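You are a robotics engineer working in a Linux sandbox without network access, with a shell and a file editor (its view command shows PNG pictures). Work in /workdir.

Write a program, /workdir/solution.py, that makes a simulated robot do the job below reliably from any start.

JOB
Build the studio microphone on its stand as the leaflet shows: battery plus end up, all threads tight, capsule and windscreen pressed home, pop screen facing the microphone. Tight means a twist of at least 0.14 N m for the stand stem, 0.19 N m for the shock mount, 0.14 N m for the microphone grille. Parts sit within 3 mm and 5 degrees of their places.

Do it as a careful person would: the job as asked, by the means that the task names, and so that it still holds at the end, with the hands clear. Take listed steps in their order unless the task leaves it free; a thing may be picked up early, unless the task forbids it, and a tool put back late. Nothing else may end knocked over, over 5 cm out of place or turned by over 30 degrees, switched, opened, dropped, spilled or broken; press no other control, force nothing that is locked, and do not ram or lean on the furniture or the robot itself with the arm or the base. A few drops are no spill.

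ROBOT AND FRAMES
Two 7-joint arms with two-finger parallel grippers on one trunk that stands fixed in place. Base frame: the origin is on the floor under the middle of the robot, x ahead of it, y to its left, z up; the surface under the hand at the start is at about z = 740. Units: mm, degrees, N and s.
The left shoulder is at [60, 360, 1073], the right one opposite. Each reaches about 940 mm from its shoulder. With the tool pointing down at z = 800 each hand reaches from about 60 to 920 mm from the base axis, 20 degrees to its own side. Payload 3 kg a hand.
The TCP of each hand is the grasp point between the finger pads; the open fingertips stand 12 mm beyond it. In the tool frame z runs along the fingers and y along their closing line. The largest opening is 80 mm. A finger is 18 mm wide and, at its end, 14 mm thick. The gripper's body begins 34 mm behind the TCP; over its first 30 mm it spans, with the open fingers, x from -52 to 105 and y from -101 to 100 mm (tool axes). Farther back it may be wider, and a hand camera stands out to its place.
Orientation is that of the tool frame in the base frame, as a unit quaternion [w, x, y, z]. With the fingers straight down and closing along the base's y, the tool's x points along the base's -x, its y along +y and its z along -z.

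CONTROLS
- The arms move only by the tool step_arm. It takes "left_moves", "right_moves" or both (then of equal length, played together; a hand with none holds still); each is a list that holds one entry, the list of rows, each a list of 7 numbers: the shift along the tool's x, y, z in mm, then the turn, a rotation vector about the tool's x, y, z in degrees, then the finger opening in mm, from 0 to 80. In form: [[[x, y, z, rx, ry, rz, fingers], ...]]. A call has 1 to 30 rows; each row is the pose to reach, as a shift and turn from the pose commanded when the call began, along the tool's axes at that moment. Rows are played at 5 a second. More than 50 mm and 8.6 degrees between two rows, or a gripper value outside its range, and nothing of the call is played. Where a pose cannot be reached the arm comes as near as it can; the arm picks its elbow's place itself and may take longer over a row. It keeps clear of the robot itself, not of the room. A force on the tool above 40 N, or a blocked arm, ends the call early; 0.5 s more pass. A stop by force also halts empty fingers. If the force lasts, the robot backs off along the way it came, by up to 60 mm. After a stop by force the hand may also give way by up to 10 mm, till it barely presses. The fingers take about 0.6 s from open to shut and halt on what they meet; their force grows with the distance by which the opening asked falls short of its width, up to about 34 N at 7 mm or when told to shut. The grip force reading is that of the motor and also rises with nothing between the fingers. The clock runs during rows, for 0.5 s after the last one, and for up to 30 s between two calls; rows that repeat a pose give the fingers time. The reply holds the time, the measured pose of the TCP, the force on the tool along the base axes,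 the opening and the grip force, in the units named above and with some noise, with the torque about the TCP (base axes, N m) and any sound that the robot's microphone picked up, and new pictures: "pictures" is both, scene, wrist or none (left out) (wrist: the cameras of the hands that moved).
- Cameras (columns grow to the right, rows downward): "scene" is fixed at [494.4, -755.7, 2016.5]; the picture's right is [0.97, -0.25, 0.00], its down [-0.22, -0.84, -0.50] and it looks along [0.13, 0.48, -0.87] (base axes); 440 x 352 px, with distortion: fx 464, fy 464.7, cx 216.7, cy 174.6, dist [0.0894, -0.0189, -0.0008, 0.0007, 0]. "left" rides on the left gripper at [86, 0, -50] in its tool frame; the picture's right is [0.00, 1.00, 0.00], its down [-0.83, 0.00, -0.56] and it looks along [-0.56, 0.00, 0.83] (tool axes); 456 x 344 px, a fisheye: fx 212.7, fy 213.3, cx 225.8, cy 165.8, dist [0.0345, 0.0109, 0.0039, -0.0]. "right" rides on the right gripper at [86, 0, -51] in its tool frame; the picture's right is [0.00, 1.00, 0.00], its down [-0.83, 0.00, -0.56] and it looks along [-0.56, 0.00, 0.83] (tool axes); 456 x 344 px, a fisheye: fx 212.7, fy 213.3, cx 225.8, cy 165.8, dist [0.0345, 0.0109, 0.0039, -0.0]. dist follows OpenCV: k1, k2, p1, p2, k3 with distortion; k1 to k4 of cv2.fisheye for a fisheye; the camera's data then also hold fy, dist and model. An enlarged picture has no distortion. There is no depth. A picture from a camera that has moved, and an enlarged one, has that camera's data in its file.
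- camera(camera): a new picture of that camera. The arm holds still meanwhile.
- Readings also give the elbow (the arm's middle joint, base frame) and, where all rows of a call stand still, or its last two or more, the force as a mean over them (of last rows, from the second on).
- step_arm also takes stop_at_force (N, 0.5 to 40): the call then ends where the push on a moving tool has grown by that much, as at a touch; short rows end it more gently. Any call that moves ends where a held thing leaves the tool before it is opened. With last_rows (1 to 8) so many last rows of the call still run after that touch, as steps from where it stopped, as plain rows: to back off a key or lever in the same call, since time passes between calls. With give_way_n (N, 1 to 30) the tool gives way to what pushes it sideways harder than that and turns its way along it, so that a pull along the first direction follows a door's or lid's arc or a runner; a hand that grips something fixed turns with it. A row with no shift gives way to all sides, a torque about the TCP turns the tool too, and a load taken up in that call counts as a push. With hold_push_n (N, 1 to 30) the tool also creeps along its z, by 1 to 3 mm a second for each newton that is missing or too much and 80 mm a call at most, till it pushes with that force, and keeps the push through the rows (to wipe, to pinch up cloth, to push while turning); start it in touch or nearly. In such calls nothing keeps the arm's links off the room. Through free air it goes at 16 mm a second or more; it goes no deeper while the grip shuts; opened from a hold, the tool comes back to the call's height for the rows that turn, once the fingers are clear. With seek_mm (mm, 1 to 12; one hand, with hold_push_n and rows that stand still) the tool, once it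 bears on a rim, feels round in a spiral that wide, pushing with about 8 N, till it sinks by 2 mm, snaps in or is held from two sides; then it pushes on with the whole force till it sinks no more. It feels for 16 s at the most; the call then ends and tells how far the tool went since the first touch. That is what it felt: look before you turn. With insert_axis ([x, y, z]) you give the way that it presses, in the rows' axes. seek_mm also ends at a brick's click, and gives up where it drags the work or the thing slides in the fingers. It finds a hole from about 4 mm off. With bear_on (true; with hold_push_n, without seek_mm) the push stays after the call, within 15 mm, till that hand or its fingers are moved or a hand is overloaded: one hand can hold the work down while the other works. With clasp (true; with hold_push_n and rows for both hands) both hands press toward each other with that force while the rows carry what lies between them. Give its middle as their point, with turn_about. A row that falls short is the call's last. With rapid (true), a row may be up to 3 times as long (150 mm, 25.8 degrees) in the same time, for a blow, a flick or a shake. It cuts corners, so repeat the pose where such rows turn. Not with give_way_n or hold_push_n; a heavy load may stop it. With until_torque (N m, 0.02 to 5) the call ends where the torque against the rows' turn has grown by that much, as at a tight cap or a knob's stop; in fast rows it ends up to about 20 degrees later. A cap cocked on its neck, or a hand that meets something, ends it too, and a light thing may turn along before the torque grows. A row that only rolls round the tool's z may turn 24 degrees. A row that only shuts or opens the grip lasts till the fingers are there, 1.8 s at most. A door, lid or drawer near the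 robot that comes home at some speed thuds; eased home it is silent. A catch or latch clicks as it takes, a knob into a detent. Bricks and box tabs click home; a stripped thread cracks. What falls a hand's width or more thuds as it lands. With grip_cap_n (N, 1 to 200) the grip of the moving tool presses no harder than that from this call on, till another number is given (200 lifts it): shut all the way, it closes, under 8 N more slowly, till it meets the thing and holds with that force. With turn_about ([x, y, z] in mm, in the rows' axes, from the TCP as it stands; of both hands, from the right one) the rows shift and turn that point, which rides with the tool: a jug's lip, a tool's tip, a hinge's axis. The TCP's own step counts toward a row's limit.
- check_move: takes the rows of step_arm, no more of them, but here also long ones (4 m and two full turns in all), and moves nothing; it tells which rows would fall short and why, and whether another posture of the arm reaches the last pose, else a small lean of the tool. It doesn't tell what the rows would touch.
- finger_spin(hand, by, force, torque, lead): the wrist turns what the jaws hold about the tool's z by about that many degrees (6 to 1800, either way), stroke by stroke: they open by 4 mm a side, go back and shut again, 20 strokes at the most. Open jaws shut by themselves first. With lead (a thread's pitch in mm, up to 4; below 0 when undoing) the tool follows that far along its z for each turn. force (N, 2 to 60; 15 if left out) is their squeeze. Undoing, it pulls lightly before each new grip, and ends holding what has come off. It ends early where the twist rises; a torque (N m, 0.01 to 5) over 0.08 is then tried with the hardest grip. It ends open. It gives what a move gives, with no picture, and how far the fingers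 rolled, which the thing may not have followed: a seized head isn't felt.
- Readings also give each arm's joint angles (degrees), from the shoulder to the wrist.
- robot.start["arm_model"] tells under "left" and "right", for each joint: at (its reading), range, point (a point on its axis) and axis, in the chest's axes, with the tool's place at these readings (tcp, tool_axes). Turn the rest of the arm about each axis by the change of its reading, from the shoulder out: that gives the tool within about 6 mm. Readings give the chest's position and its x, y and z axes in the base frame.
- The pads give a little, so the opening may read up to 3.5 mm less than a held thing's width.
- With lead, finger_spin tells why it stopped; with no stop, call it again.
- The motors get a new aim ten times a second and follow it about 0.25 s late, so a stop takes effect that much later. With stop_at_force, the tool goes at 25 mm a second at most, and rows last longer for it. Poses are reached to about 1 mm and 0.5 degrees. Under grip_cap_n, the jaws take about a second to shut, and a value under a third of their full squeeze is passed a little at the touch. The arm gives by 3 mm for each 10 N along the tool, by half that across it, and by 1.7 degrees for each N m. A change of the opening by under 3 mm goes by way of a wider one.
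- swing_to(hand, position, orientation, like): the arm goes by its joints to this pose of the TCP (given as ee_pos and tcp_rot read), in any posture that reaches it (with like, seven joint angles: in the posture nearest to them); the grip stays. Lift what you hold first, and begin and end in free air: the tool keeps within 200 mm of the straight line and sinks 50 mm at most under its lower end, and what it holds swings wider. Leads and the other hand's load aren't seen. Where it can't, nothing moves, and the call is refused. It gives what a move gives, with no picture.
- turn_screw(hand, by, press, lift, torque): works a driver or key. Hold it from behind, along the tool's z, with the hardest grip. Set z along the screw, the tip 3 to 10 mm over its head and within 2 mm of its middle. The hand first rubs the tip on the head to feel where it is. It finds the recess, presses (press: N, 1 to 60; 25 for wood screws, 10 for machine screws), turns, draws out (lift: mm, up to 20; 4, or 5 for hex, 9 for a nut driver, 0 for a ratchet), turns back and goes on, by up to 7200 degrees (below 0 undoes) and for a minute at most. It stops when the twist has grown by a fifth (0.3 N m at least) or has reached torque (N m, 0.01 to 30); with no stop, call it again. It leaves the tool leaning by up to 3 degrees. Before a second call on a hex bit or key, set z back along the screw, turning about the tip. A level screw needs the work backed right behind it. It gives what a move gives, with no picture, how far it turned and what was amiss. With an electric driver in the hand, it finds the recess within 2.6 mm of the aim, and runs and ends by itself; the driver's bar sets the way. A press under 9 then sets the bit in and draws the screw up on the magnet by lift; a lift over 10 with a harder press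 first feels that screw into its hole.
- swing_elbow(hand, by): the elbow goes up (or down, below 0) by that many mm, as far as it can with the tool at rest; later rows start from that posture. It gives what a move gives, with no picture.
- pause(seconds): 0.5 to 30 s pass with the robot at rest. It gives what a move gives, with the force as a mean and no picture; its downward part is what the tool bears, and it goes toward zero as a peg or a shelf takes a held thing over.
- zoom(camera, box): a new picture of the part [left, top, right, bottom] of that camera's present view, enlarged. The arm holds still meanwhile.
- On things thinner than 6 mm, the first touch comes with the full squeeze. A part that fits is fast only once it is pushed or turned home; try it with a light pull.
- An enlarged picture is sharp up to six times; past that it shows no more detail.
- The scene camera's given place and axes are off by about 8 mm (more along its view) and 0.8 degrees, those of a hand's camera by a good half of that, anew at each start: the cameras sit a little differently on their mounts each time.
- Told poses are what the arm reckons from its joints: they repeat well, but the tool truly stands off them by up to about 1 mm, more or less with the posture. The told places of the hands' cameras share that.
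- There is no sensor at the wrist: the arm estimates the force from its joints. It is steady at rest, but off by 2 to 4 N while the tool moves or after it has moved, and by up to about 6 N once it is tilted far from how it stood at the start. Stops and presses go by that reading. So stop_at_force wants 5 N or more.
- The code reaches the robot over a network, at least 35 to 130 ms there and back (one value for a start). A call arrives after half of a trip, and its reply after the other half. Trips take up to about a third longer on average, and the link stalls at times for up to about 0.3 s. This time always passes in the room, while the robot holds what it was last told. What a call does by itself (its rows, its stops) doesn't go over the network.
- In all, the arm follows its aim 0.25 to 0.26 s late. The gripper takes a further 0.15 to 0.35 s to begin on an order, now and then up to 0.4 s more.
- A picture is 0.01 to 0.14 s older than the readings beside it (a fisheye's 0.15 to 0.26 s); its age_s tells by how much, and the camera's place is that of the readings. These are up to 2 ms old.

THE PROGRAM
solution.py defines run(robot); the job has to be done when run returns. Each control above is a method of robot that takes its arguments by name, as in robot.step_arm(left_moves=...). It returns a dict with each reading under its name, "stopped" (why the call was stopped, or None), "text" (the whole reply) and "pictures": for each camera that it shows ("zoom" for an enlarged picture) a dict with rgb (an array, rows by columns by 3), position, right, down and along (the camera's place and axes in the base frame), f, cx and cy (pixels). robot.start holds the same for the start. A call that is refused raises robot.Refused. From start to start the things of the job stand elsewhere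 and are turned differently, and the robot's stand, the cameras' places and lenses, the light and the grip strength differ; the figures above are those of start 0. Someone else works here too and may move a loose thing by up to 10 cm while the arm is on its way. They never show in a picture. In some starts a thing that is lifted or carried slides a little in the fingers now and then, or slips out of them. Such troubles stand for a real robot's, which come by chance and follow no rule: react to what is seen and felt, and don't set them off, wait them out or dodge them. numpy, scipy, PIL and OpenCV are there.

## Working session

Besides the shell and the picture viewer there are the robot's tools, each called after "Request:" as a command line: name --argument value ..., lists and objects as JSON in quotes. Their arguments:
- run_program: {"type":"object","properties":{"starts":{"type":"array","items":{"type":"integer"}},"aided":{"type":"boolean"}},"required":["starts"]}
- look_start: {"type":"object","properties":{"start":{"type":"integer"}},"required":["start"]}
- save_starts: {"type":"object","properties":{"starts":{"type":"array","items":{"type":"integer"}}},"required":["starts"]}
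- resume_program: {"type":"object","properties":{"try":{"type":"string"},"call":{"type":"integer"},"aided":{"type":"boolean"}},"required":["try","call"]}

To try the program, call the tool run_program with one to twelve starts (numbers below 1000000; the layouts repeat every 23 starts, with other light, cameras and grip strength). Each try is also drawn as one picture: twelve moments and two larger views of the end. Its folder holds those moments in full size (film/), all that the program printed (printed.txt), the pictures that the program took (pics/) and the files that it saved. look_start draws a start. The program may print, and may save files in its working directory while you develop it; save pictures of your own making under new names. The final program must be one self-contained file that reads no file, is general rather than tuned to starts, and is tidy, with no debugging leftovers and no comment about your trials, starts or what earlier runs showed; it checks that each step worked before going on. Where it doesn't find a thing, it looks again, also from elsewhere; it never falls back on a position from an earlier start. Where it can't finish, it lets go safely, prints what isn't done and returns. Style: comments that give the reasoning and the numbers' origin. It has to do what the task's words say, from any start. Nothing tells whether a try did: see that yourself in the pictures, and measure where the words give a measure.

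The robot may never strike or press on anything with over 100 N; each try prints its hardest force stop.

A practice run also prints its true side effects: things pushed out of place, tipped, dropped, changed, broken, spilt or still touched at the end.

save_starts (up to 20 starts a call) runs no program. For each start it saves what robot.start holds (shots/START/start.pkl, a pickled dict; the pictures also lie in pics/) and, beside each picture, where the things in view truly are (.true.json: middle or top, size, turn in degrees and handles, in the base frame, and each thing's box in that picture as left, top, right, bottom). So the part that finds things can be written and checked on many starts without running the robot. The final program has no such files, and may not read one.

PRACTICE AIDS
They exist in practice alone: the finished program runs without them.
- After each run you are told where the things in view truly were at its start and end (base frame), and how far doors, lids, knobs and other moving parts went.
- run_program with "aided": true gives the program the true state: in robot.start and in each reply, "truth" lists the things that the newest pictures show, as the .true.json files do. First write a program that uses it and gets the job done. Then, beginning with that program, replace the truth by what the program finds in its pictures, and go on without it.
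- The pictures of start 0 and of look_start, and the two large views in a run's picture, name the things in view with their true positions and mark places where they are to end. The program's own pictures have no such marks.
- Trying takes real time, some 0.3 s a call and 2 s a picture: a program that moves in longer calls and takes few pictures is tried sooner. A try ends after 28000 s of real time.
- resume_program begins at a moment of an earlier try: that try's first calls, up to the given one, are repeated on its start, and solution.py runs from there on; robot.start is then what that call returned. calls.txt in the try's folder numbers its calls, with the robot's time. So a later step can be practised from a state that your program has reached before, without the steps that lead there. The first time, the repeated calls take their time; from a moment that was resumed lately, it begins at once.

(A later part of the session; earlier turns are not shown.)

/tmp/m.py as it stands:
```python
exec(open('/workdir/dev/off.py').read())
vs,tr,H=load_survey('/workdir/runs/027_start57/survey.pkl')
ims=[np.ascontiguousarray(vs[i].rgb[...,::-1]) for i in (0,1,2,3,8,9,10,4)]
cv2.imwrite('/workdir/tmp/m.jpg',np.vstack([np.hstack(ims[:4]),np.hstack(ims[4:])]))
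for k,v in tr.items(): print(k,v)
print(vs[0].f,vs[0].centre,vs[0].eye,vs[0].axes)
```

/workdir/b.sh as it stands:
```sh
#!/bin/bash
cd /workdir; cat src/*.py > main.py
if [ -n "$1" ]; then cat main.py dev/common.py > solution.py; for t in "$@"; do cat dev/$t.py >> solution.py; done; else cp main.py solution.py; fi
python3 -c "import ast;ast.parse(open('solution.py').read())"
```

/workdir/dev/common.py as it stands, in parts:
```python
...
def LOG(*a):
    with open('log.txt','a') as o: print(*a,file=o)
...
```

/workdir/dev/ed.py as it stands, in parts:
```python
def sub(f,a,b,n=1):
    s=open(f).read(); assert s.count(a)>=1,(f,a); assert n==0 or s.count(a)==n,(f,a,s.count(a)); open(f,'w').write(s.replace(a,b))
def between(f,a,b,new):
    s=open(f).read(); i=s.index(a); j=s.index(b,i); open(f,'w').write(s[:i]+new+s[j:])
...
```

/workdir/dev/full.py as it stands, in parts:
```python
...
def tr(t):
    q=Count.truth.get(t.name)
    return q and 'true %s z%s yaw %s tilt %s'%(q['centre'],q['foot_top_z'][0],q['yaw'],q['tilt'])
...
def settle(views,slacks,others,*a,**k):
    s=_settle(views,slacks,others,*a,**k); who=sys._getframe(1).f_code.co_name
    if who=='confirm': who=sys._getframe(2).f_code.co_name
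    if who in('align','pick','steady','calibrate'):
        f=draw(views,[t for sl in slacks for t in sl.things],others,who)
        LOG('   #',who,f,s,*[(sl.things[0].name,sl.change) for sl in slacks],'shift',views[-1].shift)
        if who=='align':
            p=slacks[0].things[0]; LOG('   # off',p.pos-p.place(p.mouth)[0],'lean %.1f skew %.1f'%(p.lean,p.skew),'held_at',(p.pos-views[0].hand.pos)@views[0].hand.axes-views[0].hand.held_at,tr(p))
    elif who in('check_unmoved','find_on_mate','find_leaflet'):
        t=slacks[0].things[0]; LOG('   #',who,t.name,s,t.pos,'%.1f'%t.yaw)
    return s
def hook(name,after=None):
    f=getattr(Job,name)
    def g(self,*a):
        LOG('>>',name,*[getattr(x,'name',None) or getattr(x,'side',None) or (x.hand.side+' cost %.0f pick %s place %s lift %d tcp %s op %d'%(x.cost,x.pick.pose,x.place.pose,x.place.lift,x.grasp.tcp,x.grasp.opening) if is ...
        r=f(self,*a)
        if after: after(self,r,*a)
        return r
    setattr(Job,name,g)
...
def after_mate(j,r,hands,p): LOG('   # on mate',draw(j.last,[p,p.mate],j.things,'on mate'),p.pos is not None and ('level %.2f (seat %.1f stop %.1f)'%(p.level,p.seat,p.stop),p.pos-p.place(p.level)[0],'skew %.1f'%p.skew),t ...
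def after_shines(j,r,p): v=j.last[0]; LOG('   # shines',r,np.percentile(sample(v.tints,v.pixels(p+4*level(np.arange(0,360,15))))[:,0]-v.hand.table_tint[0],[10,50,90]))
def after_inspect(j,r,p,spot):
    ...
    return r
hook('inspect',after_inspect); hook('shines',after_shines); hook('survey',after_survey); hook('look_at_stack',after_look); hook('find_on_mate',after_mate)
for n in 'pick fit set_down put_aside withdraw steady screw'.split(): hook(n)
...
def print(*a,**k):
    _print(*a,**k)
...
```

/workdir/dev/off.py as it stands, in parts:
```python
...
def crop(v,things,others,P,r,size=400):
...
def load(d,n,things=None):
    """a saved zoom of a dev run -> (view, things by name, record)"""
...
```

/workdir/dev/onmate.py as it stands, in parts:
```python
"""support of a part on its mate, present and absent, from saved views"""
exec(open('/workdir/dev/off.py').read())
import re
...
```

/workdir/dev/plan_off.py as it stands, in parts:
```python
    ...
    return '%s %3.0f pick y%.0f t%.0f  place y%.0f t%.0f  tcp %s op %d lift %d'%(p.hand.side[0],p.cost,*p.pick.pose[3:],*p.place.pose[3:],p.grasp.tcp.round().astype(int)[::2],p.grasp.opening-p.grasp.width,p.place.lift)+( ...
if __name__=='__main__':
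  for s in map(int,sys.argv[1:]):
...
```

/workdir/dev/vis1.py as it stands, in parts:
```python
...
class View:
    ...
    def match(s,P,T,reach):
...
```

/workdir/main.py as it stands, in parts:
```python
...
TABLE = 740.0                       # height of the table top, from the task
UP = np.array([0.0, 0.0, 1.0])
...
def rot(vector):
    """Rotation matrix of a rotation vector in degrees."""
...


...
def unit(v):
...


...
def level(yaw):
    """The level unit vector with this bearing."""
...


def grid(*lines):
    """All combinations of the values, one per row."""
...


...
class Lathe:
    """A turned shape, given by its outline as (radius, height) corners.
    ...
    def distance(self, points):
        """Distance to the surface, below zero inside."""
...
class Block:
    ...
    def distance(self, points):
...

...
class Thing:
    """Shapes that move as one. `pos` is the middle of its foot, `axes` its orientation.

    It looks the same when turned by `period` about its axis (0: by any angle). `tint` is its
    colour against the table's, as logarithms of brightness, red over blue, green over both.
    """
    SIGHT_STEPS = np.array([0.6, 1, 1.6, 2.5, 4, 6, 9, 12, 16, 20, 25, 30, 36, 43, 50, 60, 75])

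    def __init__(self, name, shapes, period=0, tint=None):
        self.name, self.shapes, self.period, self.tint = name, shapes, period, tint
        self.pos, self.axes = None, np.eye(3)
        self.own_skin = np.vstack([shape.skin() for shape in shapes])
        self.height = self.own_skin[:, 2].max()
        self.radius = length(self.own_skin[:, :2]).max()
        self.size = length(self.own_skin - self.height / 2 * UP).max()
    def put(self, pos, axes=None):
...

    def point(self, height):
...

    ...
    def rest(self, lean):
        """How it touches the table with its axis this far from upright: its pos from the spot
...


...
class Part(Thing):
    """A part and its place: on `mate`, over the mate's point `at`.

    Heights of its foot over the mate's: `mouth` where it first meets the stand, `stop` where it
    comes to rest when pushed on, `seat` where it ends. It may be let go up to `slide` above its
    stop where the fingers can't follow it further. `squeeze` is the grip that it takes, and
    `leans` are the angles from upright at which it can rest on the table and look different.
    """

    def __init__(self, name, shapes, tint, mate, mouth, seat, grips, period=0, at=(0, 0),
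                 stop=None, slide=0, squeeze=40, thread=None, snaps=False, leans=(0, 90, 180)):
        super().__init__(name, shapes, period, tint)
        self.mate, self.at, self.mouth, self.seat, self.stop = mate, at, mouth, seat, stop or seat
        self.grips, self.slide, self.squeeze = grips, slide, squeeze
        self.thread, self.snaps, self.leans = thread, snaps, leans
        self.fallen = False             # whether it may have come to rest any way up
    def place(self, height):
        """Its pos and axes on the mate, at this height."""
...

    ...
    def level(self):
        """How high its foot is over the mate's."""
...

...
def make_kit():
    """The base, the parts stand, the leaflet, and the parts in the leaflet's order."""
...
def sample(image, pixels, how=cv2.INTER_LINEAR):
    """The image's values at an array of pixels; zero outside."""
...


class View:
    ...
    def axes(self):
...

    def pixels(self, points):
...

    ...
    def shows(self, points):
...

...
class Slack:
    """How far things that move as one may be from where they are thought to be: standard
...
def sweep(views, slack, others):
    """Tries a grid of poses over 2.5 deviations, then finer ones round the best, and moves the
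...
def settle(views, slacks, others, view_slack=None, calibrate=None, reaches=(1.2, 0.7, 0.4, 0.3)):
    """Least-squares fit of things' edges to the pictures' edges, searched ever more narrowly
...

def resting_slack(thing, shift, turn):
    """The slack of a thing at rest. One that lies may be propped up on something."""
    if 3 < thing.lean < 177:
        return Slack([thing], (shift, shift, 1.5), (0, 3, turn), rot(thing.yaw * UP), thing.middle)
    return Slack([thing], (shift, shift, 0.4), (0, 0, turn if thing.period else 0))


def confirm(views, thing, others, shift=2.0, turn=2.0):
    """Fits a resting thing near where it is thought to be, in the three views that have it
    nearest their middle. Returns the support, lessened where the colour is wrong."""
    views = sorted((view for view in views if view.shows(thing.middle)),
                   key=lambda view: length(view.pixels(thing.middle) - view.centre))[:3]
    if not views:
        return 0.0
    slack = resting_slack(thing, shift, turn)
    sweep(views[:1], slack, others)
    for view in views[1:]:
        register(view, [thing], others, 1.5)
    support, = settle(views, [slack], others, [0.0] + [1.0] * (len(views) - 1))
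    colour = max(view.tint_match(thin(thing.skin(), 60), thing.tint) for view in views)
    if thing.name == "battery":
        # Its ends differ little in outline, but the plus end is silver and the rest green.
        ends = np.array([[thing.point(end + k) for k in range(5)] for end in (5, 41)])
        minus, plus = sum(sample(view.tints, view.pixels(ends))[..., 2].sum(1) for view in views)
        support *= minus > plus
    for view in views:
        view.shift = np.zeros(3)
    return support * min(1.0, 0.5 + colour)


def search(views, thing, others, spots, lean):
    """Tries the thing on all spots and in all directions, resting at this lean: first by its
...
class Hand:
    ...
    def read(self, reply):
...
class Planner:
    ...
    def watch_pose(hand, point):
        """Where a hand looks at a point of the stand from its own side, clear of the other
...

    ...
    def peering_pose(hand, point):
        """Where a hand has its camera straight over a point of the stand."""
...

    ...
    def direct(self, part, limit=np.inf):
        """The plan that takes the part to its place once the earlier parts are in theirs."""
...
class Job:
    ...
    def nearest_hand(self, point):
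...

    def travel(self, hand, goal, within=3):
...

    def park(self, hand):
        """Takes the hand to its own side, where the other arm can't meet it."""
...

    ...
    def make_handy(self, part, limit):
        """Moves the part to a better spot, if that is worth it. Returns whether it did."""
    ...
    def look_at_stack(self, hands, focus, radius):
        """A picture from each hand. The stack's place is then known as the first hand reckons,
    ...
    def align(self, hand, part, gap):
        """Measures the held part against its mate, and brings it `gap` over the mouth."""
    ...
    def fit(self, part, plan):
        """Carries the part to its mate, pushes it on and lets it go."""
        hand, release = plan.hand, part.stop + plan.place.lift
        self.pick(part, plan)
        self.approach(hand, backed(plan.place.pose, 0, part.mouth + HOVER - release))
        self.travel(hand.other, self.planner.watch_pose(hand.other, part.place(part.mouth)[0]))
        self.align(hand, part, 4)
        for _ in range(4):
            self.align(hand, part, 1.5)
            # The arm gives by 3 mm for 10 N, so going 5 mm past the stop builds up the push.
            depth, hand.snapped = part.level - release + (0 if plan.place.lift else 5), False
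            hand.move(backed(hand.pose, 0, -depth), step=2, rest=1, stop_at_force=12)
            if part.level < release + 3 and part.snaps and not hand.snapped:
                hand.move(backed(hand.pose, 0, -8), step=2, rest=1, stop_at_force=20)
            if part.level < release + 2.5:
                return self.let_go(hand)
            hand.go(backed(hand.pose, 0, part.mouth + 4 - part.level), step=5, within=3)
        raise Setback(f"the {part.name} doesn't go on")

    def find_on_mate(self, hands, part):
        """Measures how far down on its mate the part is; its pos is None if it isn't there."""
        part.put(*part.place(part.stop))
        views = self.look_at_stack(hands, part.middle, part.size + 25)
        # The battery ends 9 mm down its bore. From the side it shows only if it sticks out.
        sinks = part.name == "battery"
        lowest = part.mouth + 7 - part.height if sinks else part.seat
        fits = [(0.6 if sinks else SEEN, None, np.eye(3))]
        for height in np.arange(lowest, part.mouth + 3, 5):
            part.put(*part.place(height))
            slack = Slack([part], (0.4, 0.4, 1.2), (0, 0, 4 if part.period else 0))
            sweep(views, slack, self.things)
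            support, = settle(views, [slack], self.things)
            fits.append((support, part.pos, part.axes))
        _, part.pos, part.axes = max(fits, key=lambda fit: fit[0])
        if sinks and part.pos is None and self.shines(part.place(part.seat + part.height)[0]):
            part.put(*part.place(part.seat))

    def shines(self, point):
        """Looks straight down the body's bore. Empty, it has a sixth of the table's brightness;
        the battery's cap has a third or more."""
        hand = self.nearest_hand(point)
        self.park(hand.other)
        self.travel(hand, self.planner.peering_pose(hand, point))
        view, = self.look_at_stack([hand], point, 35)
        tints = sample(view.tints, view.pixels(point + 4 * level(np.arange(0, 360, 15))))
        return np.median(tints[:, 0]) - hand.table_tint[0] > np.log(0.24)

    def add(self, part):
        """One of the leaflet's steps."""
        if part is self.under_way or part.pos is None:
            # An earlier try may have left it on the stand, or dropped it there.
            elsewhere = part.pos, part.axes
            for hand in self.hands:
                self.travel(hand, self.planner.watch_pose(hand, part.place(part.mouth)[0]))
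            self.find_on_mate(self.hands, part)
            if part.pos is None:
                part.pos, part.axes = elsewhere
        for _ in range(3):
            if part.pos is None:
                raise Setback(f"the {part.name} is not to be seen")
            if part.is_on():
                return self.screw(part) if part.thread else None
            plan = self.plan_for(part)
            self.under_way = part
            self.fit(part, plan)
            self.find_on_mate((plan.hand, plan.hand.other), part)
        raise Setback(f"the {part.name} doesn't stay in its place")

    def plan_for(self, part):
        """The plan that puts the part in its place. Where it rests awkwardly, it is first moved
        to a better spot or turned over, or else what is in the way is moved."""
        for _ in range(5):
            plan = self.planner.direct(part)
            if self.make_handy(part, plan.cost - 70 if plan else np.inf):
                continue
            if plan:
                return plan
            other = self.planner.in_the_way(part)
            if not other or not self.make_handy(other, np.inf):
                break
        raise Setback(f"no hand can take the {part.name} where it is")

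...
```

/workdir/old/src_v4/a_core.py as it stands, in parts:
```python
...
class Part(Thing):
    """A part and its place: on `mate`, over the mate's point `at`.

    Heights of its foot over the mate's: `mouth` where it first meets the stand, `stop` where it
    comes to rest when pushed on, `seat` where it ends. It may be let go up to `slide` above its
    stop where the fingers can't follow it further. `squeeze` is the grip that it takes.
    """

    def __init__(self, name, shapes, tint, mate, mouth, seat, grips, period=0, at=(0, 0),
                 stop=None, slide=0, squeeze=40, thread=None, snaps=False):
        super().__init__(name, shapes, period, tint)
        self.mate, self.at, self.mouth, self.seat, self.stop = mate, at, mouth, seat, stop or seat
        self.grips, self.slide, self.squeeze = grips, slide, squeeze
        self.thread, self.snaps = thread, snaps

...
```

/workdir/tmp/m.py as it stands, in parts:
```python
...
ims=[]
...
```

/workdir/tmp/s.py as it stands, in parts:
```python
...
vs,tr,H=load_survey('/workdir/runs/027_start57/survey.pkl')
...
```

```bash
cd /workdir && cat dev/off.py dev/dbg.py dev/ed.py dev/s.py dev/r.py dev/m.py dev/vv.py; grep -n -B6 "# shines" runs/03[3-7]_*/log.txt | grep -E "zoom|shines" | cut -c1-160 | head -70; ls tmp | tail -30
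```

```text
"""offline helpers"""
import pickle,glob,json,time,sys
exec(open('/workdir/main.py').read())
np.set_printoptions(precision=2,suppress=True,linewidth=200)
TRUE={'stand stem':'stem','shock mount':'shock mount','microphone body':'body','name cube':'name cube','green battery':'battery','orange channel ring':'ring','microphone capsule':'capsule','microphone grille':'grille','red windscreen':'windscreen','square post':'post','pop screen':'pop screen','microphone stand base':'base','microphone parts stand':'parts stand'}
class FH:
    def __init__(s,side,mount): s.side,s.mount=side,mount
def load_views(d):
    H={k:FH(k,d.get('mount',{}).get(k,np.zeros(6))) for k in ('left','right')}; vs=[]
    for side,pic,gs in d['views']:
        v=View(pic,H[side],[])
        for p,a in gs:
            g=Thing('gripper',gripper_shapes(80)); g.put(p,a); v.grippers.append(g)
        vs.append(v)
    return vs,H
def crop(v,things,others,P,r,size=400):
    c=v.pixels(P); h=r*v.scale(P); k=size/(2*h); M=np.array([[k,0,size/2-k*c[0]],[0,k,size/2-k*c[1]]])
    im=cv2.warpAffine(np.ascontiguousarray((255*(v.rgb[...,::-1]/255.)**.7).astype(np.uint8)),M,(size,size),flags=cv2.INTER_CUBIC)
    for t,col in zip(things,[(0,255,0),(0,0,255),(255,128,0),(0,255,255),(255,0,255)]*4):
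        p=v.visible_edges([t],others)[0]
        for u in v.pixels(p): cv2.circle(im,tuple(int(x) for x in np.round((M@[*u,1])*8)),7,col,-1,cv2.LINE_AA,3)
    return np.ascontiguousarray(im[::-1,::-1])
class OH: pass
def load(d,n,things=None):
    """a saved zoom of a dev run -> (view, things by name, record)"""
    q=pickle.load(open('%s/v/%04d.pkl'%(d,n),'rb')); base,stand,leaf,parts=things or make_kit(); O=[base,stand,leaf,*parts]
    for t,(p,a) in zip(O,q['T']): t.pos,t.axes=p,a
    H=q['H'][q['side']=='right']; h=OH(); h.mount,h.table_tint,h.side=H['mount'],H['table_tint'],q['side']; gs=[]
    for x in q['H']: g=Thing('gripper',gripper_shapes(round(x['width']))); g.put(x['pos'],x['axes']); gs.append(g)
    return View(dict(q['pic'],rgb=cv2.imdecode(q['png'],1)),h,gs),{t.name:t for t in O},q
exec(open('/workdir/dev/plan_off.py').read().split("if __name__")[0])
def scene(d,n):
    j=Job(RB); K=(j.base,j.stand,j.leaflet,j.parts); v,N,q=load('/workdir/runs/'+d,n,K)
    j.stack[:]=[N[k] for k in q['stack']]; j.planner.area=q['area']; j.planner.walls=[Block(a-h,a+h) for a,h in q['walls']]
    for h,x in zip(j.hands,q['H']): h.mount,h.table_tint=x['mount'],x['table_tint']
    return j,N,K
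def sub(f,a,b,n=1):
    s=open(f).read(); assert s.count(a)>=1,(f,a); assert n==0 or s.count(a)==n,(f,a,s.count(a)); open(f,'w').write(s.replace(a,b))
def between(f,a,b,new):
    s=open(f).read(); i=s.index(a); j=s.index(b,i); open(f,'w').write(s[:i]+new+s[j:])
A,B,C,D,J=['/workdir/src/%s.py'%x for x in 'a_core b_vision c_hand d_plan e_job'.split()]; F='/workdir/dev/full.py'
"""s.py dir... : summary of dev runs"""
import sys,re
for d in sys.argv[1:]:
    L=open(d+'/log.txt').read().split('\n'); print('=====',d,len([l for l in L if l[:1].isdigit()]),'calls')
    cur=''; row={}
    for l in L:
        m=re.match(r'>> CK add (.*) (\d+)',l)
        if m: cur=m[1]; row.setdefault(cur,['@'+m[2]])
        R=row.setdefault(cur,[])
        if l.startswith('>> fit'): m=re.search(r'(left|right) cost (\d+) pick \[(.*?)\]',l); R.append('%s%s t%d'%(m[1][0],m[2],float(m[3].split()[-1])))
        elif l.startswith('>> set_down'): R.append('SETDOWN')
        elif l.startswith('   # pick'): R.append('p'+re.search(r'\[(.*?)\]',l)[1])
        elif l.startswith('   # align'): R.append('a'+'/'.join(re.search(r'\[(.*?)\]',l)[1].split()))
        elif l.startswith('   # on mate'): m=re.search(r'level (\S+) \(seat (\S+)',l); R.append('L%+.1f'%(float(m[1])-float(m[2])) if m else 'ABSENT')
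        elif l.startswith('   # shines'): R.append(l[5:])
        elif l.startswith('   # tighten'): m=re.search(r'(True|False) idle \S+ (.*) \|',l); R.append('T(%s)'%' '.join(m[2].split()[-4:]) if m[1]=='True' else 'f%d'%len(m[2].split()))
        elif l.startswith('!!') and 'in place' not in l: R.append('\n      '+l[:200]+'\n     ')
        elif l[:1].isdigit() and ('heard' in l and 'snap' not in l or 'stopped' in l and 'torque grew' not in l): R.append('<%s %s>'%(l.split()[0],l.split(']')[-1].strip()[:70]))
    for k,R in row.items(): print(' %-11s'%k,*R)
"""r.py dir [part..] : recovery summary"""
import sys,re
L=open(sys.argv[1]+'/log.txt').read().split('\n'); cur=''; S=[]; n=''
for l in L:
    m=re.match(r'>> CK add (.*) (\d+)',l)
    if m: cur=m[1]
    if l[:1].isdigit(): n=l.split()[0]
    if len(sys.argv)>2 and not any(a in cur for a in sys.argv[2:]): continue
    if l.startswith('   # search'): m=re.match(r'   # search (.*?) (\d) (\d+) (\S+) (\[.*?\]|None)',l); S.append('%s%s:%s'%('C' if m[2]=='8' else '',m[3],m[4])); continue
    if l.startswith(('>> DROP ','   # inspect','!!','   # shines','>> CK','>> pick','>> put_aside')) or (l[:1].isdigit() and 'stopped' in l and 'torque grew' not in l and 'changed by as much' not in l):
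        if S: print('     ',*S); S=[]
        print(n,re.sub(r' cpu .*|\.\d+','',re.sub(r' +',' ',l) if not l.startswith('   # shines') else l.replace('.',',')) [:190])
"""m.py dir scale cols n... : montage of fit pictures"""
import sys,cv2,numpy as np
d,sc,cols=sys.argv[1],float(sys.argv[2]),int(sys.argv[3]); t=[]
for n in sys.argv[4:]:
    im=cv2.imread('%s/fit_%03d.jpg'%(d,int(n)))
    for k in range(im.shape[1]//456): x=im[:,k*456:(k+1)*456].copy(); cv2.putText(x,n,(3,60),0,.8,(0,255,255),2); t.append(cv2.resize(x,None,fx=sc,fy=sc,interpolation=cv2.INTER_AREA))
while len(t)%cols: t.append(t[0]*0)
cv2.imwrite('/workdir/tmp/m.jpg',np.vstack([np.hstack(t[i:i+cols]) for i in range(0,len(t),cols)]),[1,88])
"""vv.py dir cols n... : montage of raw zooms"""
import pickle,sys,cv2,numpy as np
d,cols=sys.argv[1],int(sys.argv[2]); ims=[]
for n in sys.argv[3:]:
    q=pickle.load(open('%s/v/%04d.pkl'%(d,int(n)),'rb')); im=cv2.imdecode(q['png'],1)[::-1,::-1,::-1].copy(); cv2.putText(im,n+q['side'],(3,20),0,.6,(0,255,255)); ims.append(cv2.resize(im,(456,456)))
while len(ims)%cols: ims.append(ims[0]*0)
cv2.imwrite('/workdir/tmp/m.jpg',np.vstack([np.hstack(ims[i:i+cols]) for i in range(0,len(ims),cols)]))
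runs/033_start0/log.txt-422->> shines  cpu 145 21:41:01
runs/033_start0/log.txt-426-251 zoom r
runs/033_start0/log.txt:427:   # shines True [-0.98 -0.63 -0.06]
runs/033_start1/log.txt-450->> shines  cpu 159 21:41:45
runs/033_start1/log.txt-455-276 zoom l
runs/033_start1/log.txt:456:   # shines True [-1.22 -0.4   0.52]
runs/033_start3/log.txt-449->> shines  cpu 154 21:41:57
runs/033_start3/log.txt-453-274 zoom l
runs/033_start3/log.txt:454:   # shines True [0.37 0.4  0.41]
runs/033_start7/log.txt-423->> shines  cpu 138 21:41:00
runs/033_start7/log.txt-428-254 zoom l
runs/033_start7/log.txt:429:   # shines True [-1.09 -0.97  0.37]
runs/036_start11/log.txt-439->> shines  cpu 169 00:04:59
runs/036_start11/log.txt-444-268 zoom l
runs/036_start11/log.txt:445:   # shines True [0.35 0.44 0.44]
runs/036_start14/log.txt-507->> shines  cpu 157 00:07:16
runs/036_start14/log.txt-511-336 zoom l
runs/036_start14/log.txt:512:   # shines True [0.55 0.56 0.56]
runs/036_start17/log.txt-497->> shines  cpu 188 00:06:00
runs/036_start17/log.txt-501-287 zoom l
runs/036_start17/log.txt:502:   # shines True [-1.03 -0.15  0.4 ]
runs/036_start20/log.txt-570->> shines  cpu 307 00:12:14
runs/036_start20/log.txt-574-355 zoom l
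runs/036_start20/log.txt:575:   # shines True [-1.1  -0.83 -0.08]
runs/036_start3/log.txt-442->> shines  cpu 176 00:05:16
runs/036_start3/log.txt-447-269 zoom l
runs/036_start3/log.txt:448:   # shines True [0.34 0.41 0.41]
runs/036_start4/log.txt-426-255 zoom l
runs/036_start4/log.txt:427:   # shines True [-0.86  0.45  0.45]
runs/036_start9/log.txt-419-251 zoom l
runs/036_start9/log.txt:420:   # shines True [-0.8   0.36  0.53]
runs/037_start10/log.txt-747->> shines  cpu 389 01:22:30
runs/037_start10/log.txt-751-408 zoom l
runs/037_start10/log.txt:752:   # shines False [-2.19 -1.69 -0.82]
runs/037_start10/log.txt-836->> shines  cpu 459 01:25:49
runs/037_start10/log.txt-840-445 zoom l
runs/037_start10/log.txt:841:   # shines False [-2.25 -1.68 -0.73]
runs/037_start10/log.txt-946->> shines  cpu 538 01:30:05
runs/037_start10/log.txt-950-488 zoom l
runs/037_start10/log.txt:951:   # shines False [-2.14 -1.66 -0.73]
runs/037_start12/log.txt-669->> shines  cpu 320 01:19:34
runs/037_start12/log.txt-674-385 zoom l
runs/037_start12/log.txt:675:   # shines True [-0.79 -0.56 -0.34]
runs/037_start6/log.txt-687->> shines  cpu 288 01:20:17
runs/037_start6/log.txt-691-403 zoom r
runs/037_start6/log.txt:692:   # shines True [-1.22 -0.71 -0.54]
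runs/037_start8/log.txt-733->> shines  cpu 407 01:23:13
runs/037_start8/log.txt-737-421 zoom r
runs/037_start8/log.txt:738:   # shines True [-1.02 -0.62 -0.35]
a.png
b.png
c.png
c1.py
cal7.pkl
chk.py
l1.txt
l2.txt
leaf.json
leaf.py
leaf_all.py
m.jpg
m.png
m.py
m1.jpg
p1.txt
p2.txt
prof
prof.py
s.py
scenes0.png
scenes1.png
t.py
t2.py
truth.json
x.py
```

```bash
cd /workdir && cat > tmp/nub.py <<'E'
exec(open('/workdir/dev/off.py').read())
L=[('033_start0',251,1),('033_start1',276,1),('033_start3',274,1),('033_start7',254,1),('036_start11',268,1),('036_start14',336,1),('036_start17',287,1),('036_start20',355,1),('036_start3',269,1),('036_start4',255,1),('036_start9',251,1),('037_start10',408,0),('037_start10',445,0),('037_start12',385,0),('037_start6',403,0),('037_start8',421,0)]
ims=[]
for d,n,p in L:
    v,N,q=load('runs/'+d,n); b=N['battery']; O=list(N.values())
    st=[N[k] for k in q['stack']]
    b.pos=None
    sweep([v],Slack(st,(2,2,.4)),O)
    b.put(*b.place(b.seat))
    nub=Thing('nub',[Lathe([(0,0),(2.4,0),(2.4,1.4),(0,1.4)])]); nub.put(b.point(48.9))
    sl=Slack([nub],(.8,.8,0)); sweep([v],sl,[]); s=settle([v],[sl],[])[0]
    print(d,n,p,'%.2f'%s,sl.change[:2],q['truth']['battery']['centre'])
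    im=crop(v,[],[],b.point(48.9),14,300); cv2.putText(im,'%d %.2f'%(p,s),(3,20),0,.6,(0,255,255)); ims.append(im)
cv2.imwrite('tmp/m.jpg',np.vstack([np.hstack(ims[i:i+4]) for i in range(0,16,4)]))
E
python3 tmp/nub.py
```

```text
033_start0 251 1 0.82 [-0.04  0.04] [740.0, -100.0, 898.0]
033_start1 276 1 0.67 [ 0.31 -0.22] [740.0, 49.0, 898.0]
033_start3 274 1 1.00 [-0.24  0.42] [789.0, 100.0, 898.0]
033_start7 254 1 0.52 [0.32 0.12] [741.0, 100.0, 898.0]
036_start11 268 1 1.00 [-0.61 -0.01] [790.0, 51.0, 898.0]
036_start14 336 1 1.00 [ 0.01 -0.38] [789.0, 51.0, 898.0]
036_start17 287 1 0.66 [0.06 0.57] [739.0, 50.0, 898.0]
036_start20 355 1 0.62 [ 0.76 -1.37] [741.0, 99.0, 898.0]
036_start3 269 1 1.00 [-0.1 -0. ] [790.0, 99.0, 898.0]
036_start4 255 1 1.00 [0.57 0.04] [740.0, 100.0, 898.0]
036_start9 251 1 0.78 [-0.05  0.45] [738.0, 50.0, 898.0]
037_start10 408 0 0.19 [ 0.01 -0.46] [822.0, 14.0, 755.0]
037_start10 445 0 0.30 [ 0.34 -0.42] [822.0, 14.0, 755.0]
037_start12 385 0 0.20 [-0.63 -0.18] [781.0, -42.0, 781.0]
037_start6 403 0 0.39 [-0.03 -0.19] [805.0, -124.0, 747.0]
037_start8 421 0 0.33 [1.28 0.91] [654.0, -171.0, 747.0]
```

View /workdir/tmp/m.jpg

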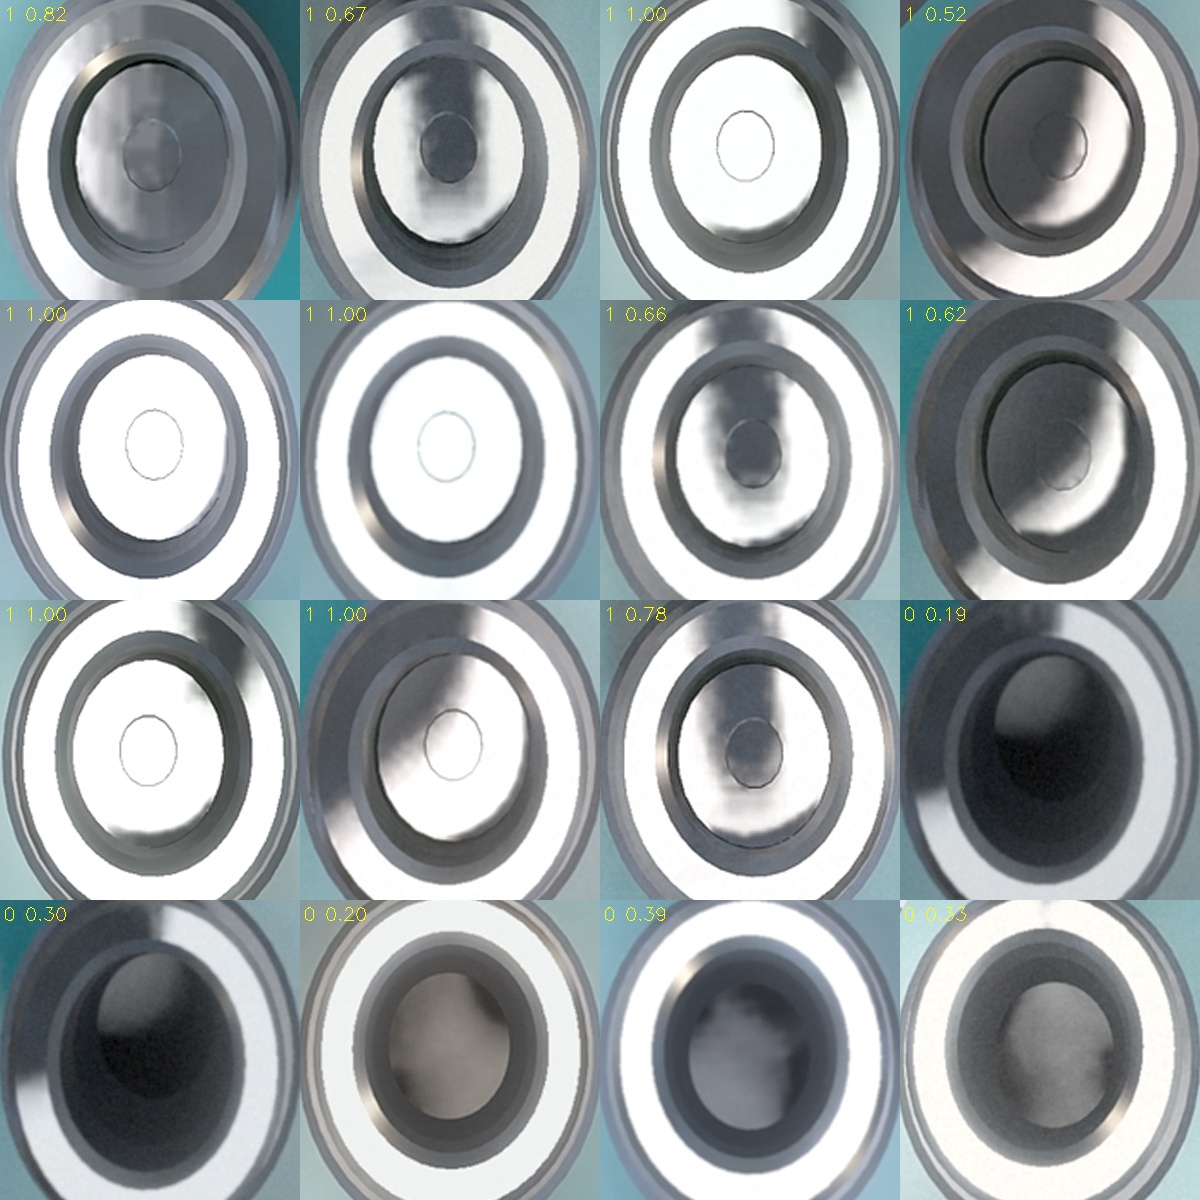

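```bash
cd /workdir && python3 - <<'E'
s=open('tmp/nub.py').read()
s=s.replace("    print(d,n,p,","""    a=level(np.arange(0,360,10))
    cap=sample(v.tints,v.pixels(b.point(48.9)+np.array([3.5,5,6])[:,None,None]*a))[...,0]; rim=sample(v.tints,v.pixels(b.mate.point(115)+10*a))[...,0]
    print('%.2f %.2f %.2f'%(np.exp(np.percentile(cap,90)-np.percentile(rim,90)),np.exp(np.median(cap)-np.median(rim)),np.exp(np.mean(cap)-np.mean(rim))),end='  ')
    print(d,n,p,""")
open('tmp/nub.py','w').write(s)
E
python3 tmp/nub.py
```

```text
0.74 0.90 0.85  033_start0 251 1 0.82 [-0.04  0.04] [740.0, -100.0, 898.0]
1.00 0.79 0.72  033_start1 276 1 0.67 [ 0.31 -0.22] [740.0, 49.0, 898.0]
1.00 1.00 1.11  033_start3 274 1 1.00 [-0.24  0.42] [789.0, 100.0, 898.0]
0.98 0.38 0.77  033_start7 254 1 0.52 [0.32 0.12] [741.0, 100.0, 898.0]
1.00 1.00 1.00  036_start11 268 1 1.00 [-0.61 -0.01] [790.0, 51.0, 898.0]
1.00 1.00 1.00  036_start14 336 1 1.00 [ 0.01 -0.38] [789.0, 51.0, 898.0]
1.00 0.81 0.73  036_start17 287 1 0.66 [0.06 0.57] [739.0, 50.0, 898.0]
0.95 0.55 0.74  036_start20 355 1 0.62 [ 0.76 -1.37] [741.0, 99.0, 898.0]
1.00 1.00 1.15  036_start3 269 1 1.00 [-0.1 -0. ] [790.0, 99.0, 898.0]
1.00 0.99 1.18  036_start4 255 1 1.00 [0.57 0.04] [740.0, 100.0, 898.0]
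1.00 0.86 0.76  036_start9 251 1 0.78 [-0.05  0.45] [738.0, 50.0, 898.0]
0.30 0.13 0.22  037_start10 408 0 0.19 [ 0.01 -0.46] [822.0, 14.0, 755.0]
0.29 0.12 0.22  037_start10 445 0 0.30 [ 0.34 -0.42] [822.0, 14.0, 755.0]
0.45 0.31 0.29  037_start12 385 0 0.20 [-0.63 -0.18] [781.0, -42.0, 781.0]
0.41 0.20 0.23  037_start6 403 0 0.39 [-0.03 -0.19] [805.0, -124.0, 747.0]
0.46 0.29 0.30  037_start8 421 0 0.33 [1.28 0.91] [654.0, -171.0, 747.0]
```

```bash
cd /workdir && python3 dev/r.py runs/037_start10 battery | head -50; grep -n "inspect battery" runs/037_start10/log.txt | cut -c1-220; grep -c . runs/037_start10/log.txt; grep -h "inspect battery" runs/037_start*/log.txt | cut -c1-220
```

```text
360 >> CK add battery 360
360 >> pick battery right cost 43 pick [ 867 -218 788 30. 10. ] place [739 100 948. 40 10. ] lift 26 tcp [ 0. 0. 49.] op 28
372 >> DROP battery from [ 867 -219 769] at [766 33 982]
372 !! setback: the battery was let fall
      C0:0.00 C90:0.63 C180:0.54 0:0.09 90:0.52 180:0.24 75:0.58 105:0.32 60:0.54 120:0.41 15:0.26 30:0.36 45:0.46 135:0.41 150:0.34 165:0.38
401  # inspect battery True spot [812 3 747] middle [822 13 752] lean 69 yaw -174 fit_033 true [822, 14, 755] z737 yaw 82 tilt 111
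408    # shines False [-2,19 -1,69 -0,82]
408 !! setback: no hand can take the battery where it is
      C0:0.45 C90:0.62 C180:0.59 0:0.22 90:0.51 180:0.25 75:0.60 105:0.52 60:0.53 120:0.00 15:0.30 30:0.38 45:0.41 135:0.33 150:0.45 165:0.32
438  # inspect battery True spot [814 3 747] middle [820 12 753] lean 70 yaw -173 fit_035 true [822, 14, 755] z737 yaw 82 tilt 111
445    # shines False [-2,25 -1,68 -0,73]
445 !! setback: no hand can take the battery where it is
      C0:0.00 C90:0.45 C180:0.64 0:0.13 90:0.09 180:0.00 75:0.19 105:0.19 60:0.25 120:0.18 15:0.25 30:0.25 45:0.30 135:0.00 150:0.16 165:0.00
474  # inspect battery False spot [809 96 765] true [822, 14, 755] z737 yaw 82 tilt 111
      0:0.23 90:0.54 180:0.24 75:0.59 105:0.34 60:0.56 120:0.00 15:0.20 30:0.38 45:0.44 135:0.44 150:0.41 165:0.37
481  # inspect battery True spot [795 11 763] middle [821 13 752] lean 69 yaw -174 fit_037 true [822, 14, 755] z737 yaw 82 tilt 111
488    # shines False [-2,14 -1,66 -0,73]
488 !! setback: no hand can take the battery where it is
488 !! SKIPPED battery
511 >> pick ring left cost 20 pick [590 241 753 -10. 0. ] place [738 99 928 -39 0. ] lift 0 tcp [ 0. 0. 13] op 48
519 >> DROP ring from [590 241 769] at [632 201. 822]
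519 !! setback: the ring was let fall
      C0:0.89 C90:0.50 0:0.78 90:0.36
548  # inspect ring True spot [588 242 744] middle [588 242 744] lean 0 yaw -0 fit_040 true [589, 242, 744] z740 yaw -85 tilt 0
552 >> pick ring left cost 17 pick [588 242 753 -15. -0. ] place [740 100 928 -39 0. ] lift 0 tcp [ 0. 0. 13] op 48
576 !! in place: ring
694:>> inspect battery  cpu 342 01:20:34
715:   # inspect battery True spot [812.56   3.15 747.14] middle [822.33  13.95 752.25] lean 69 yaw -174 fit_033 true [822.0, 14.0, 755.0] z737.0 yaw 82.0 tilt 111
783:>> inspect battery  cpu 417 01:24:01
804:   # inspect battery True spot [814.56   3.2  747.06] middle [820.58  12.57 753.08] lean 70 yaw -173 fit_035 true [822.0, 14.0, 755.0] z737.0 yaw 82.0 tilt 111
871:>> inspect battery  cpu 478 01:27:14
892:   # inspect battery False spot [809.77  96.95 765.15] true [822.0, 14.0, 755.0] z737.0 yaw 82.0 tilt 111
893:>> inspect battery  cpu 504 01:28:12
914:   # inspect battery True spot [795.37  11.59 763.52] middle [821.99  13.8  752.78] lean 69 yaw -174 fit_037 true [822.0, 14.0, 755.0] z737.0 yaw 82.0 tilt 111
2395
>> inspect battery  cpu 342 01:20:34
   # inspect battery True spot [812.56   3.15 747.14] middle [822.33  13.95 752.25] lean 69 yaw -174 fit_033 true [822.0, 14.0, 755.0] z737.0 yaw 82.0 tilt 111
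>> inspect battery  cpu 417 01:24:01
   # inspect battery True spot [814.56   3.2  747.06] middle [820.58  12.57 753.08] lean 70 yaw -173 fit_035 true [822.0, 14.0, 755.0] z737.0 yaw 82.0 tilt 111
>> inspect battery  cpu 478 01:27:14
   # inspect battery False spot [809.77  96.95 765.15] true [822.0, 14.0, 755.0] z737.0 yaw 82.0 tilt 111
>> inspect battery  cpu 504 01:28:12
   # inspect battery True spot [795.37  11.59 763.52] middle [821.99  13.8  752.78] lean 69 yaw -174 fit_037 true [822.0, 14.0, 755.0] z737.0 yaw 82.0 tilt 111
>> inspect battery  cpu 312 01:18:32
   # inspect battery True spot [780.66 -43.22 781.05] middle [780.75 -41.4  781.06] lean 0 yaw -0 fit_030 true [781.0, -42.0, 781.0] z756.0 yaw 172.0 tilt 0
>> inspect battery  cpu 279 01:19:14
   # inspect battery True spot [ 802.33 -123.62  747.71] middle [ 805.82 -124.47  745.14] lean 88 yaw -155 fit_032 true [805.0, -124.0, 747.0] z740.0 yaw 116.0 tilt 90
>> inspect battery  cpu 398 01:22:13
   # inspect battery True spot [ 651.01 -170.74  747.71] middle [ 652.66 -170.07  747.08] lean 90 yaw 87 fit_034 true [654.0, -171.0, 747.0] z739.0 yaw 177.0 tilt 90
```

```bash
cd /workdir && sed -n 694,716p runs/037_start10/log.txt | grep zoom; for s in 6 8; do grep -A22 ">> inspect battery" runs/037_start$s/log.txt | grep zoom | head -3; done; python3 dev/m.py runs/037_start10 1 3 33
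```

```text
397 zoom l
399 zoom l
401 zoom l
392 zoom r
394 zoom r
396 zoom r
410 zoom r
412 zoom r
414 zoom r
```

View /workdir/tmp/m.jpg

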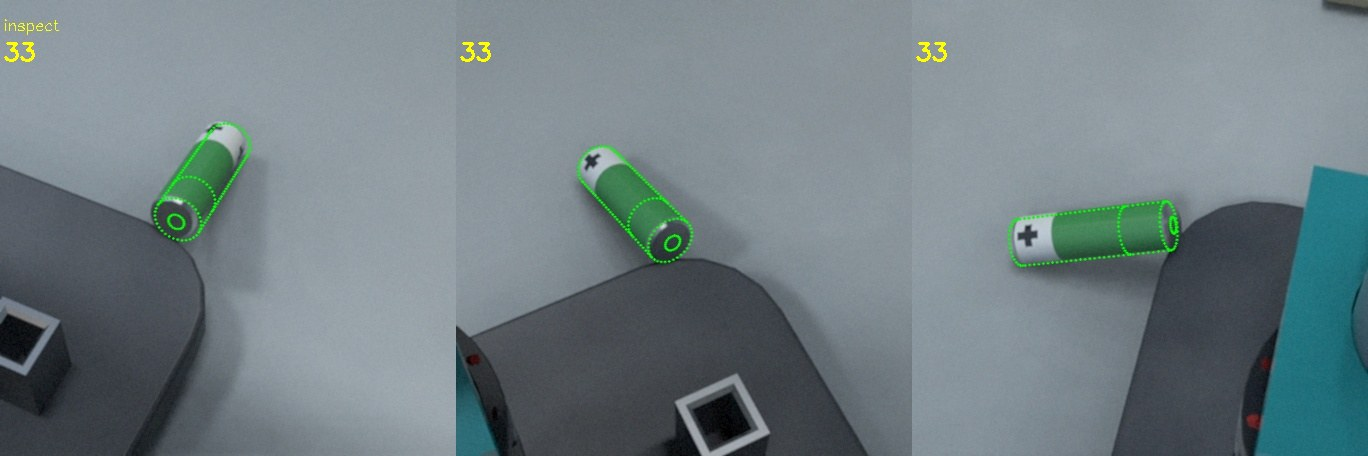

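```bash
cd /workdir && cp -r src old/src_v5 && cat > tmp/e.py <<'E'
exec(open('/workdir/dev/ed.py').read())
between(B,'''    if thing.name == "battery":
        # Its ends differ''','''    for view in views:
        view.shift = np.zeros(3)''','''    if thing.name == "battery":
        support *= sum(greener_at_foot(view, thing) for view in views) > 0
''')
sub(B,'''def confirm(views, thing''','''def greener_at_foot(view, battery):
    """The battery's ends differ little in outline, but the wrapper is white at the plus end."""
    axis, sight = battery.axes[:, 2], view.eye - battery.middle
    flank = battery.radius * unit(sight - sight @ axis * axis)
    ends = np.array([[battery.point(end + k) + flank for k in range(8)] for end in (4, 39)])
    foot, top = sample(view.tints, view.pixels(ends))[..., 2].mean(1)
    return foot - top


def confirm(views, thing''')
between(B,'def resting_slack','def greener_at_foot','''def resting_slack(thing, shift, turn):
    """The slack of a thing at rest. At an unusual lean it is propped up, at a height not known."""
    if not 3 < thing.lean < 177:
        return Slack([thing], (shift, shift, 0.4), (0, 0, turn if thing.period else 0))
    rise, tip = (1.5, 3) if np.abs(thing.lean - np.array(thing.leans)).min() > 3 else (0.4, 0.6)
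    return Slack([thing], (shift, shift, rise), (0, tip, turn), rot(thing.yaw * UP), thing.middle)


''')
sub(A,'''    SIGHT_STEPS = np''','''    leans = (0,)        # the angles from upright at which it rests on the table and looks different
    SIGHT_STEPS = np''')
sub(A,''' `squeeze` is the grip that it takes, and
    `leans` are the angles from upright at which it can rest on the table and look different.
''',''' `squeeze` is the grip that it takes.
''')
sub(J,'''        if sinks and part.pos is None and self.shines(part.place(part.seat + part.height)[0]):
            part.put(*part.place(part.seat))
''','''        if sinks and part.pos is None and self.in_bore(part):
            part.put(*part.place(part.seat))
''')
between(J,'    def shines(','    def add(','''    def in_bore(self, battery):
        """Looks straight down the body's bore for two signs of the battery's plus end: the
        outline of its nub, and a cap nearly as bright as the neck's rim. An empty bore has
        under 0.4 of either."""
        nub = Thing("nub", [Lathe([(0, 0), (2.4, 0), (2.4, 1.4), (0, 1.4)])])
        cap = battery.seat + battery.height - nub.height
        hand, ring = self.nearest_hand(battery.mate.pos), level(np.arange(0, 360, 10))
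        self.park(hand.other)
        self.travel(hand, self.planner.peering_pose(hand, battery.place(cap)[0]))
        view, = self.look_at_stack([hand], battery.place(cap)[0], 35)
        nub.put(*battery.place(cap))
        slack = Slack([nub], (0.8, 0.8, 0))
        sweep([view], slack, [])
        outline, = settle([view], [slack], [])
        inside, rim = (sample(view.tints, view.pixels(battery.place(height)[0] + r * ring))[:, 0]
                       for height, r in ((cap, 5), (battery.mouth, 10)))
        return outline + np.exp(np.mean(inside - rim)) > 0.95

''')
sub(J,'''            self.under_way = part
            self.fit(part, plan)
''','''            self.fit(part, plan)
''')
sub(J,'''        self.travel(hand.other, self.planner.watch_pose(hand.other, part.place(part.mouth)[0]))
        self.align(hand, part, 4)''','''        self.under_way = part
        self.travel(hand.other, self.planner.watch_pose(hand.other, part.place(part.mouth)[0]))
        self.align(hand, part, 4)''')
sub(J,'''        for _ in range(5):
            plan = self.planner.direct(part)
            if self.make_handy(part, plan.cost - 70 if plan else np.inf):
                continue
''','''        for moves in range(5):
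            plan = self.planner.direct(part)
            if not (plan and moves) and self.make_handy(part, plan.cost - 70 if plan else np.inf):
                continue
''')
sub(F,"def after_shines(j,r,p): v=j.last[0]; LOG('   # shines',r,np.percentile(sample(v.tints,v.pixels(p+4*level(np.arange(0,360,15))))[:,0]-v.hand.table_tint[0],[10,50,90]))","def after_shines(j,r,p): LOG('   # shines',r,tr(p))")
sub(F,"hook('shines',after_shines)","hook('in_bore',after_shines)")
sub(F,"elif who in('check_unmoved','find_on_mate','find_leaflet'):","elif who in('check_unmoved','find_on_mate','find_leaflet','in_bore'):")
E
python3 tmp/e.py && ./b.sh full && cat > tmp/t.py <<'E'
exec(open('/workdir/dev/off.py').read())
def insp(d,ns,name,spot,leans):
    K=make_kit(); vs=[]
    for n in ns: v,N,q=load('runs/'+d,n,K); vs.append(v)
    for v in vs: v.hand=vs[-1].hand
    p=N[name]; O=list(N.values()); spot=np.array(spot,float)
    sp=grid(*map(np.arange,spot[:2]-40,spot[:2]+40,[max(4,p.size/12)]*2),[TABLE])
    for plate,top in((N['parts stand'],9),(N['base'],16)): sp[plate.distance(sp+5*UP)<0,2]+=top
    print(d,name,q['truth'][name]['centre'],q['truth'][name]['tilt'])
    for l in leans:
        s,pos,ax=search(vs,p,O,sp,l)
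        if pos is not None: p.put(pos,ax); print('  ',l,'%.2f'%s,p.middle,'%.0f %.0f'%(p.lean,p.yaw),['%.2f'%greener_at_foot(v,p) for v in vs] if name=='battery' else ''); p.pos=None
if __name__=='__main__':
  insp('037_start10',(397,399,401),'battery',(812,3),(0,90,180,75,105,60,120))
  insp('037_start6',(392,394,396),'battery',(802,-123),(0,90,180,75,105))
  insp('037_start8',(410,412,414),'battery',(651,-170),(0,90,180,75,105))
E
python3 tmp/t.py
```

```text
037_start10 battery [822.0, 14.0, 755.0] 111
   0 0.17 [807.41  -5.48 765.04] 0 -0 ['-0.01', '-0.00', '0.60']
   90 0.49 [821.12  11.92 747.01] 90 13 ['-0.11', '-0.18', '0.42']
   180 0.22 [811.15   7.94 765.1 ] 180 -0 ['0.74', '0.03', '-0.23']
   75 0.34 [819.04  23.9  752.44] 74 -192 ['0.35', '-0.02', '-0.01']
   105 0.68 [822.92  14.11 752.22] 111 6 ['0.76', '0.71', '0.63']
   60 0.56 [809.27  13.33 759.4 ] 66 -176 ['0.77', '0.71', '0.63']
   120 0.56 [820.94  16.4  757.23] 116 2 ['0.70', '0.72', '0.63']
037_start6 battery [805.0, -124.0, 747.0] 90
   90 0.73 [ 803.94 -124.01  747.  ] 90 -154 ['0.52', '0.56', '0.47']
   180 0.32 [ 788.47 -129.26  765.12] 180 0 ['-0.00', '0.55', '0.04']
   75 0.48 [ 802.21 -121.02  752.5 ] 78 -162 ['0.51', '0.01', '0.46']
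   105 0.50 [ 803.52 -127.02  752.44] 103 -165 ['-0.00', '0.45', '0.46']
037_start8 battery [654.0, -171.0, 747.0] 90
   0 0.26 [ 650.94 -193.36  765.21] 0 -0 ['0.71', '0.12', '-0.18']
   90 0.76 [ 652.62 -170.1   747.16] 90 87 ['0.80', '0.61', '0.52']
   180 0.14 [ 611.95 -197.65  765.17] 180 0 ['-0.00', '0.01', '0.00']
   75 0.53 [ 650.96 -177.24  750.48] 79 -268 ['-0.71', '0.07', '0.24']
   105 0.50 [ 650.56 -173.86  752.08] 100 84 ['0.11', '0.50', '0.65']
```

```bash
cd /workdir && cat > tmp/t2.py <<'E'
exec(open('/workdir/dev/off.py').read())
import re
for d in sorted(glob.glob('runs/03[67]_*')):
    L=open(d+'/log.txt').read().split('\n'); out=[]
    ns=[int(l.split()[0]) for l in L if re.match(r'\d+ zoom',l)]
    # first survey: true place
    k=[i for i,l in enumerate(L) if l.startswith('>> CK add stem')][0]; n0=int(L[k].split()[-1])
    ck=[n for n in ns if n>n0][0]; v,N0,q0=load(d,ck); b0=N0['battery']
    for n in [n for n in ns if n<n0][:14]:
        v,N,q=load(d,n); v.hand.mount=q0['H'][q['side']=='right']['mount']
        if b0.pos is not None and v.shows(b0.middle): out.append('%.2f'%greener_at_foot(v,b0))
    for i,l in enumerate(L):
        if l.startswith('   # pick') and "'battery'" in l:
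            n=int([x for x in L[:i] if re.match(r'\d+ zoom',x)][-1].split()[0]); v,N,q=load(d,n); b=N['battery']
            s=confirm([v],b,list(N.values()),2.5); out.append('| pick %.2f s %.2f'%(greener_at_foot(v,b),s))
    print(d,*out)
E
python3 tmp/t2.py
```

```text
runs/036_start11 -0.22 -0.24 0.37 | pick 0.58 s 0.81
runs/036_start14 0.51 0.53 0.49 0.51 0.50 0.39 0.39 0.46 0.45 | pick 0.59 s 0.88
runs/036_start17 0.53 0.46 0.46 0.47 0.44 0.43 0.52 0.46 | pick 0.55 s 0.59
runs/036_start20 0.44 0.48 0.31 | pick 0.57 s 0.89
runs/036_start3 0.51 0.52 0.52 0.48 0.43 0.43 0.37 0.33 0.47 0.44 | pick 0.60 s 0.73
runs/036_start4 0.49 0.46 0.41 0.14 0.05 0.47 0.46 0.55 0.55 | pick 0.51 s 0.93
runs/036_start5 0.48 0.38 0.26 0.53
runs/036_start9 0.54 0.47 0.54 0.47 0.55 0.50 0.53 0.41 0.43 | pick 0.56 s 0.94
runs/037_start10 0.42 0.34 0.47 0.45 0.46 0.41 0.54 0.51 | pick 0.54 s 0.77
runs/037_start12 0.45 0.48 0.45 0.37 0.46 0.50 0.39 0.37 0.41 0.35 | pick 0.58 s 0.69
runs/037_start6 0.33 0.31 0.32 0.20 0.40 0.39 0.36 0.27 0.39 0.27 | pick 0.47 s 0.86
runs/037_start8 0.41 0.29 | pick 0.61 s 0.79
```

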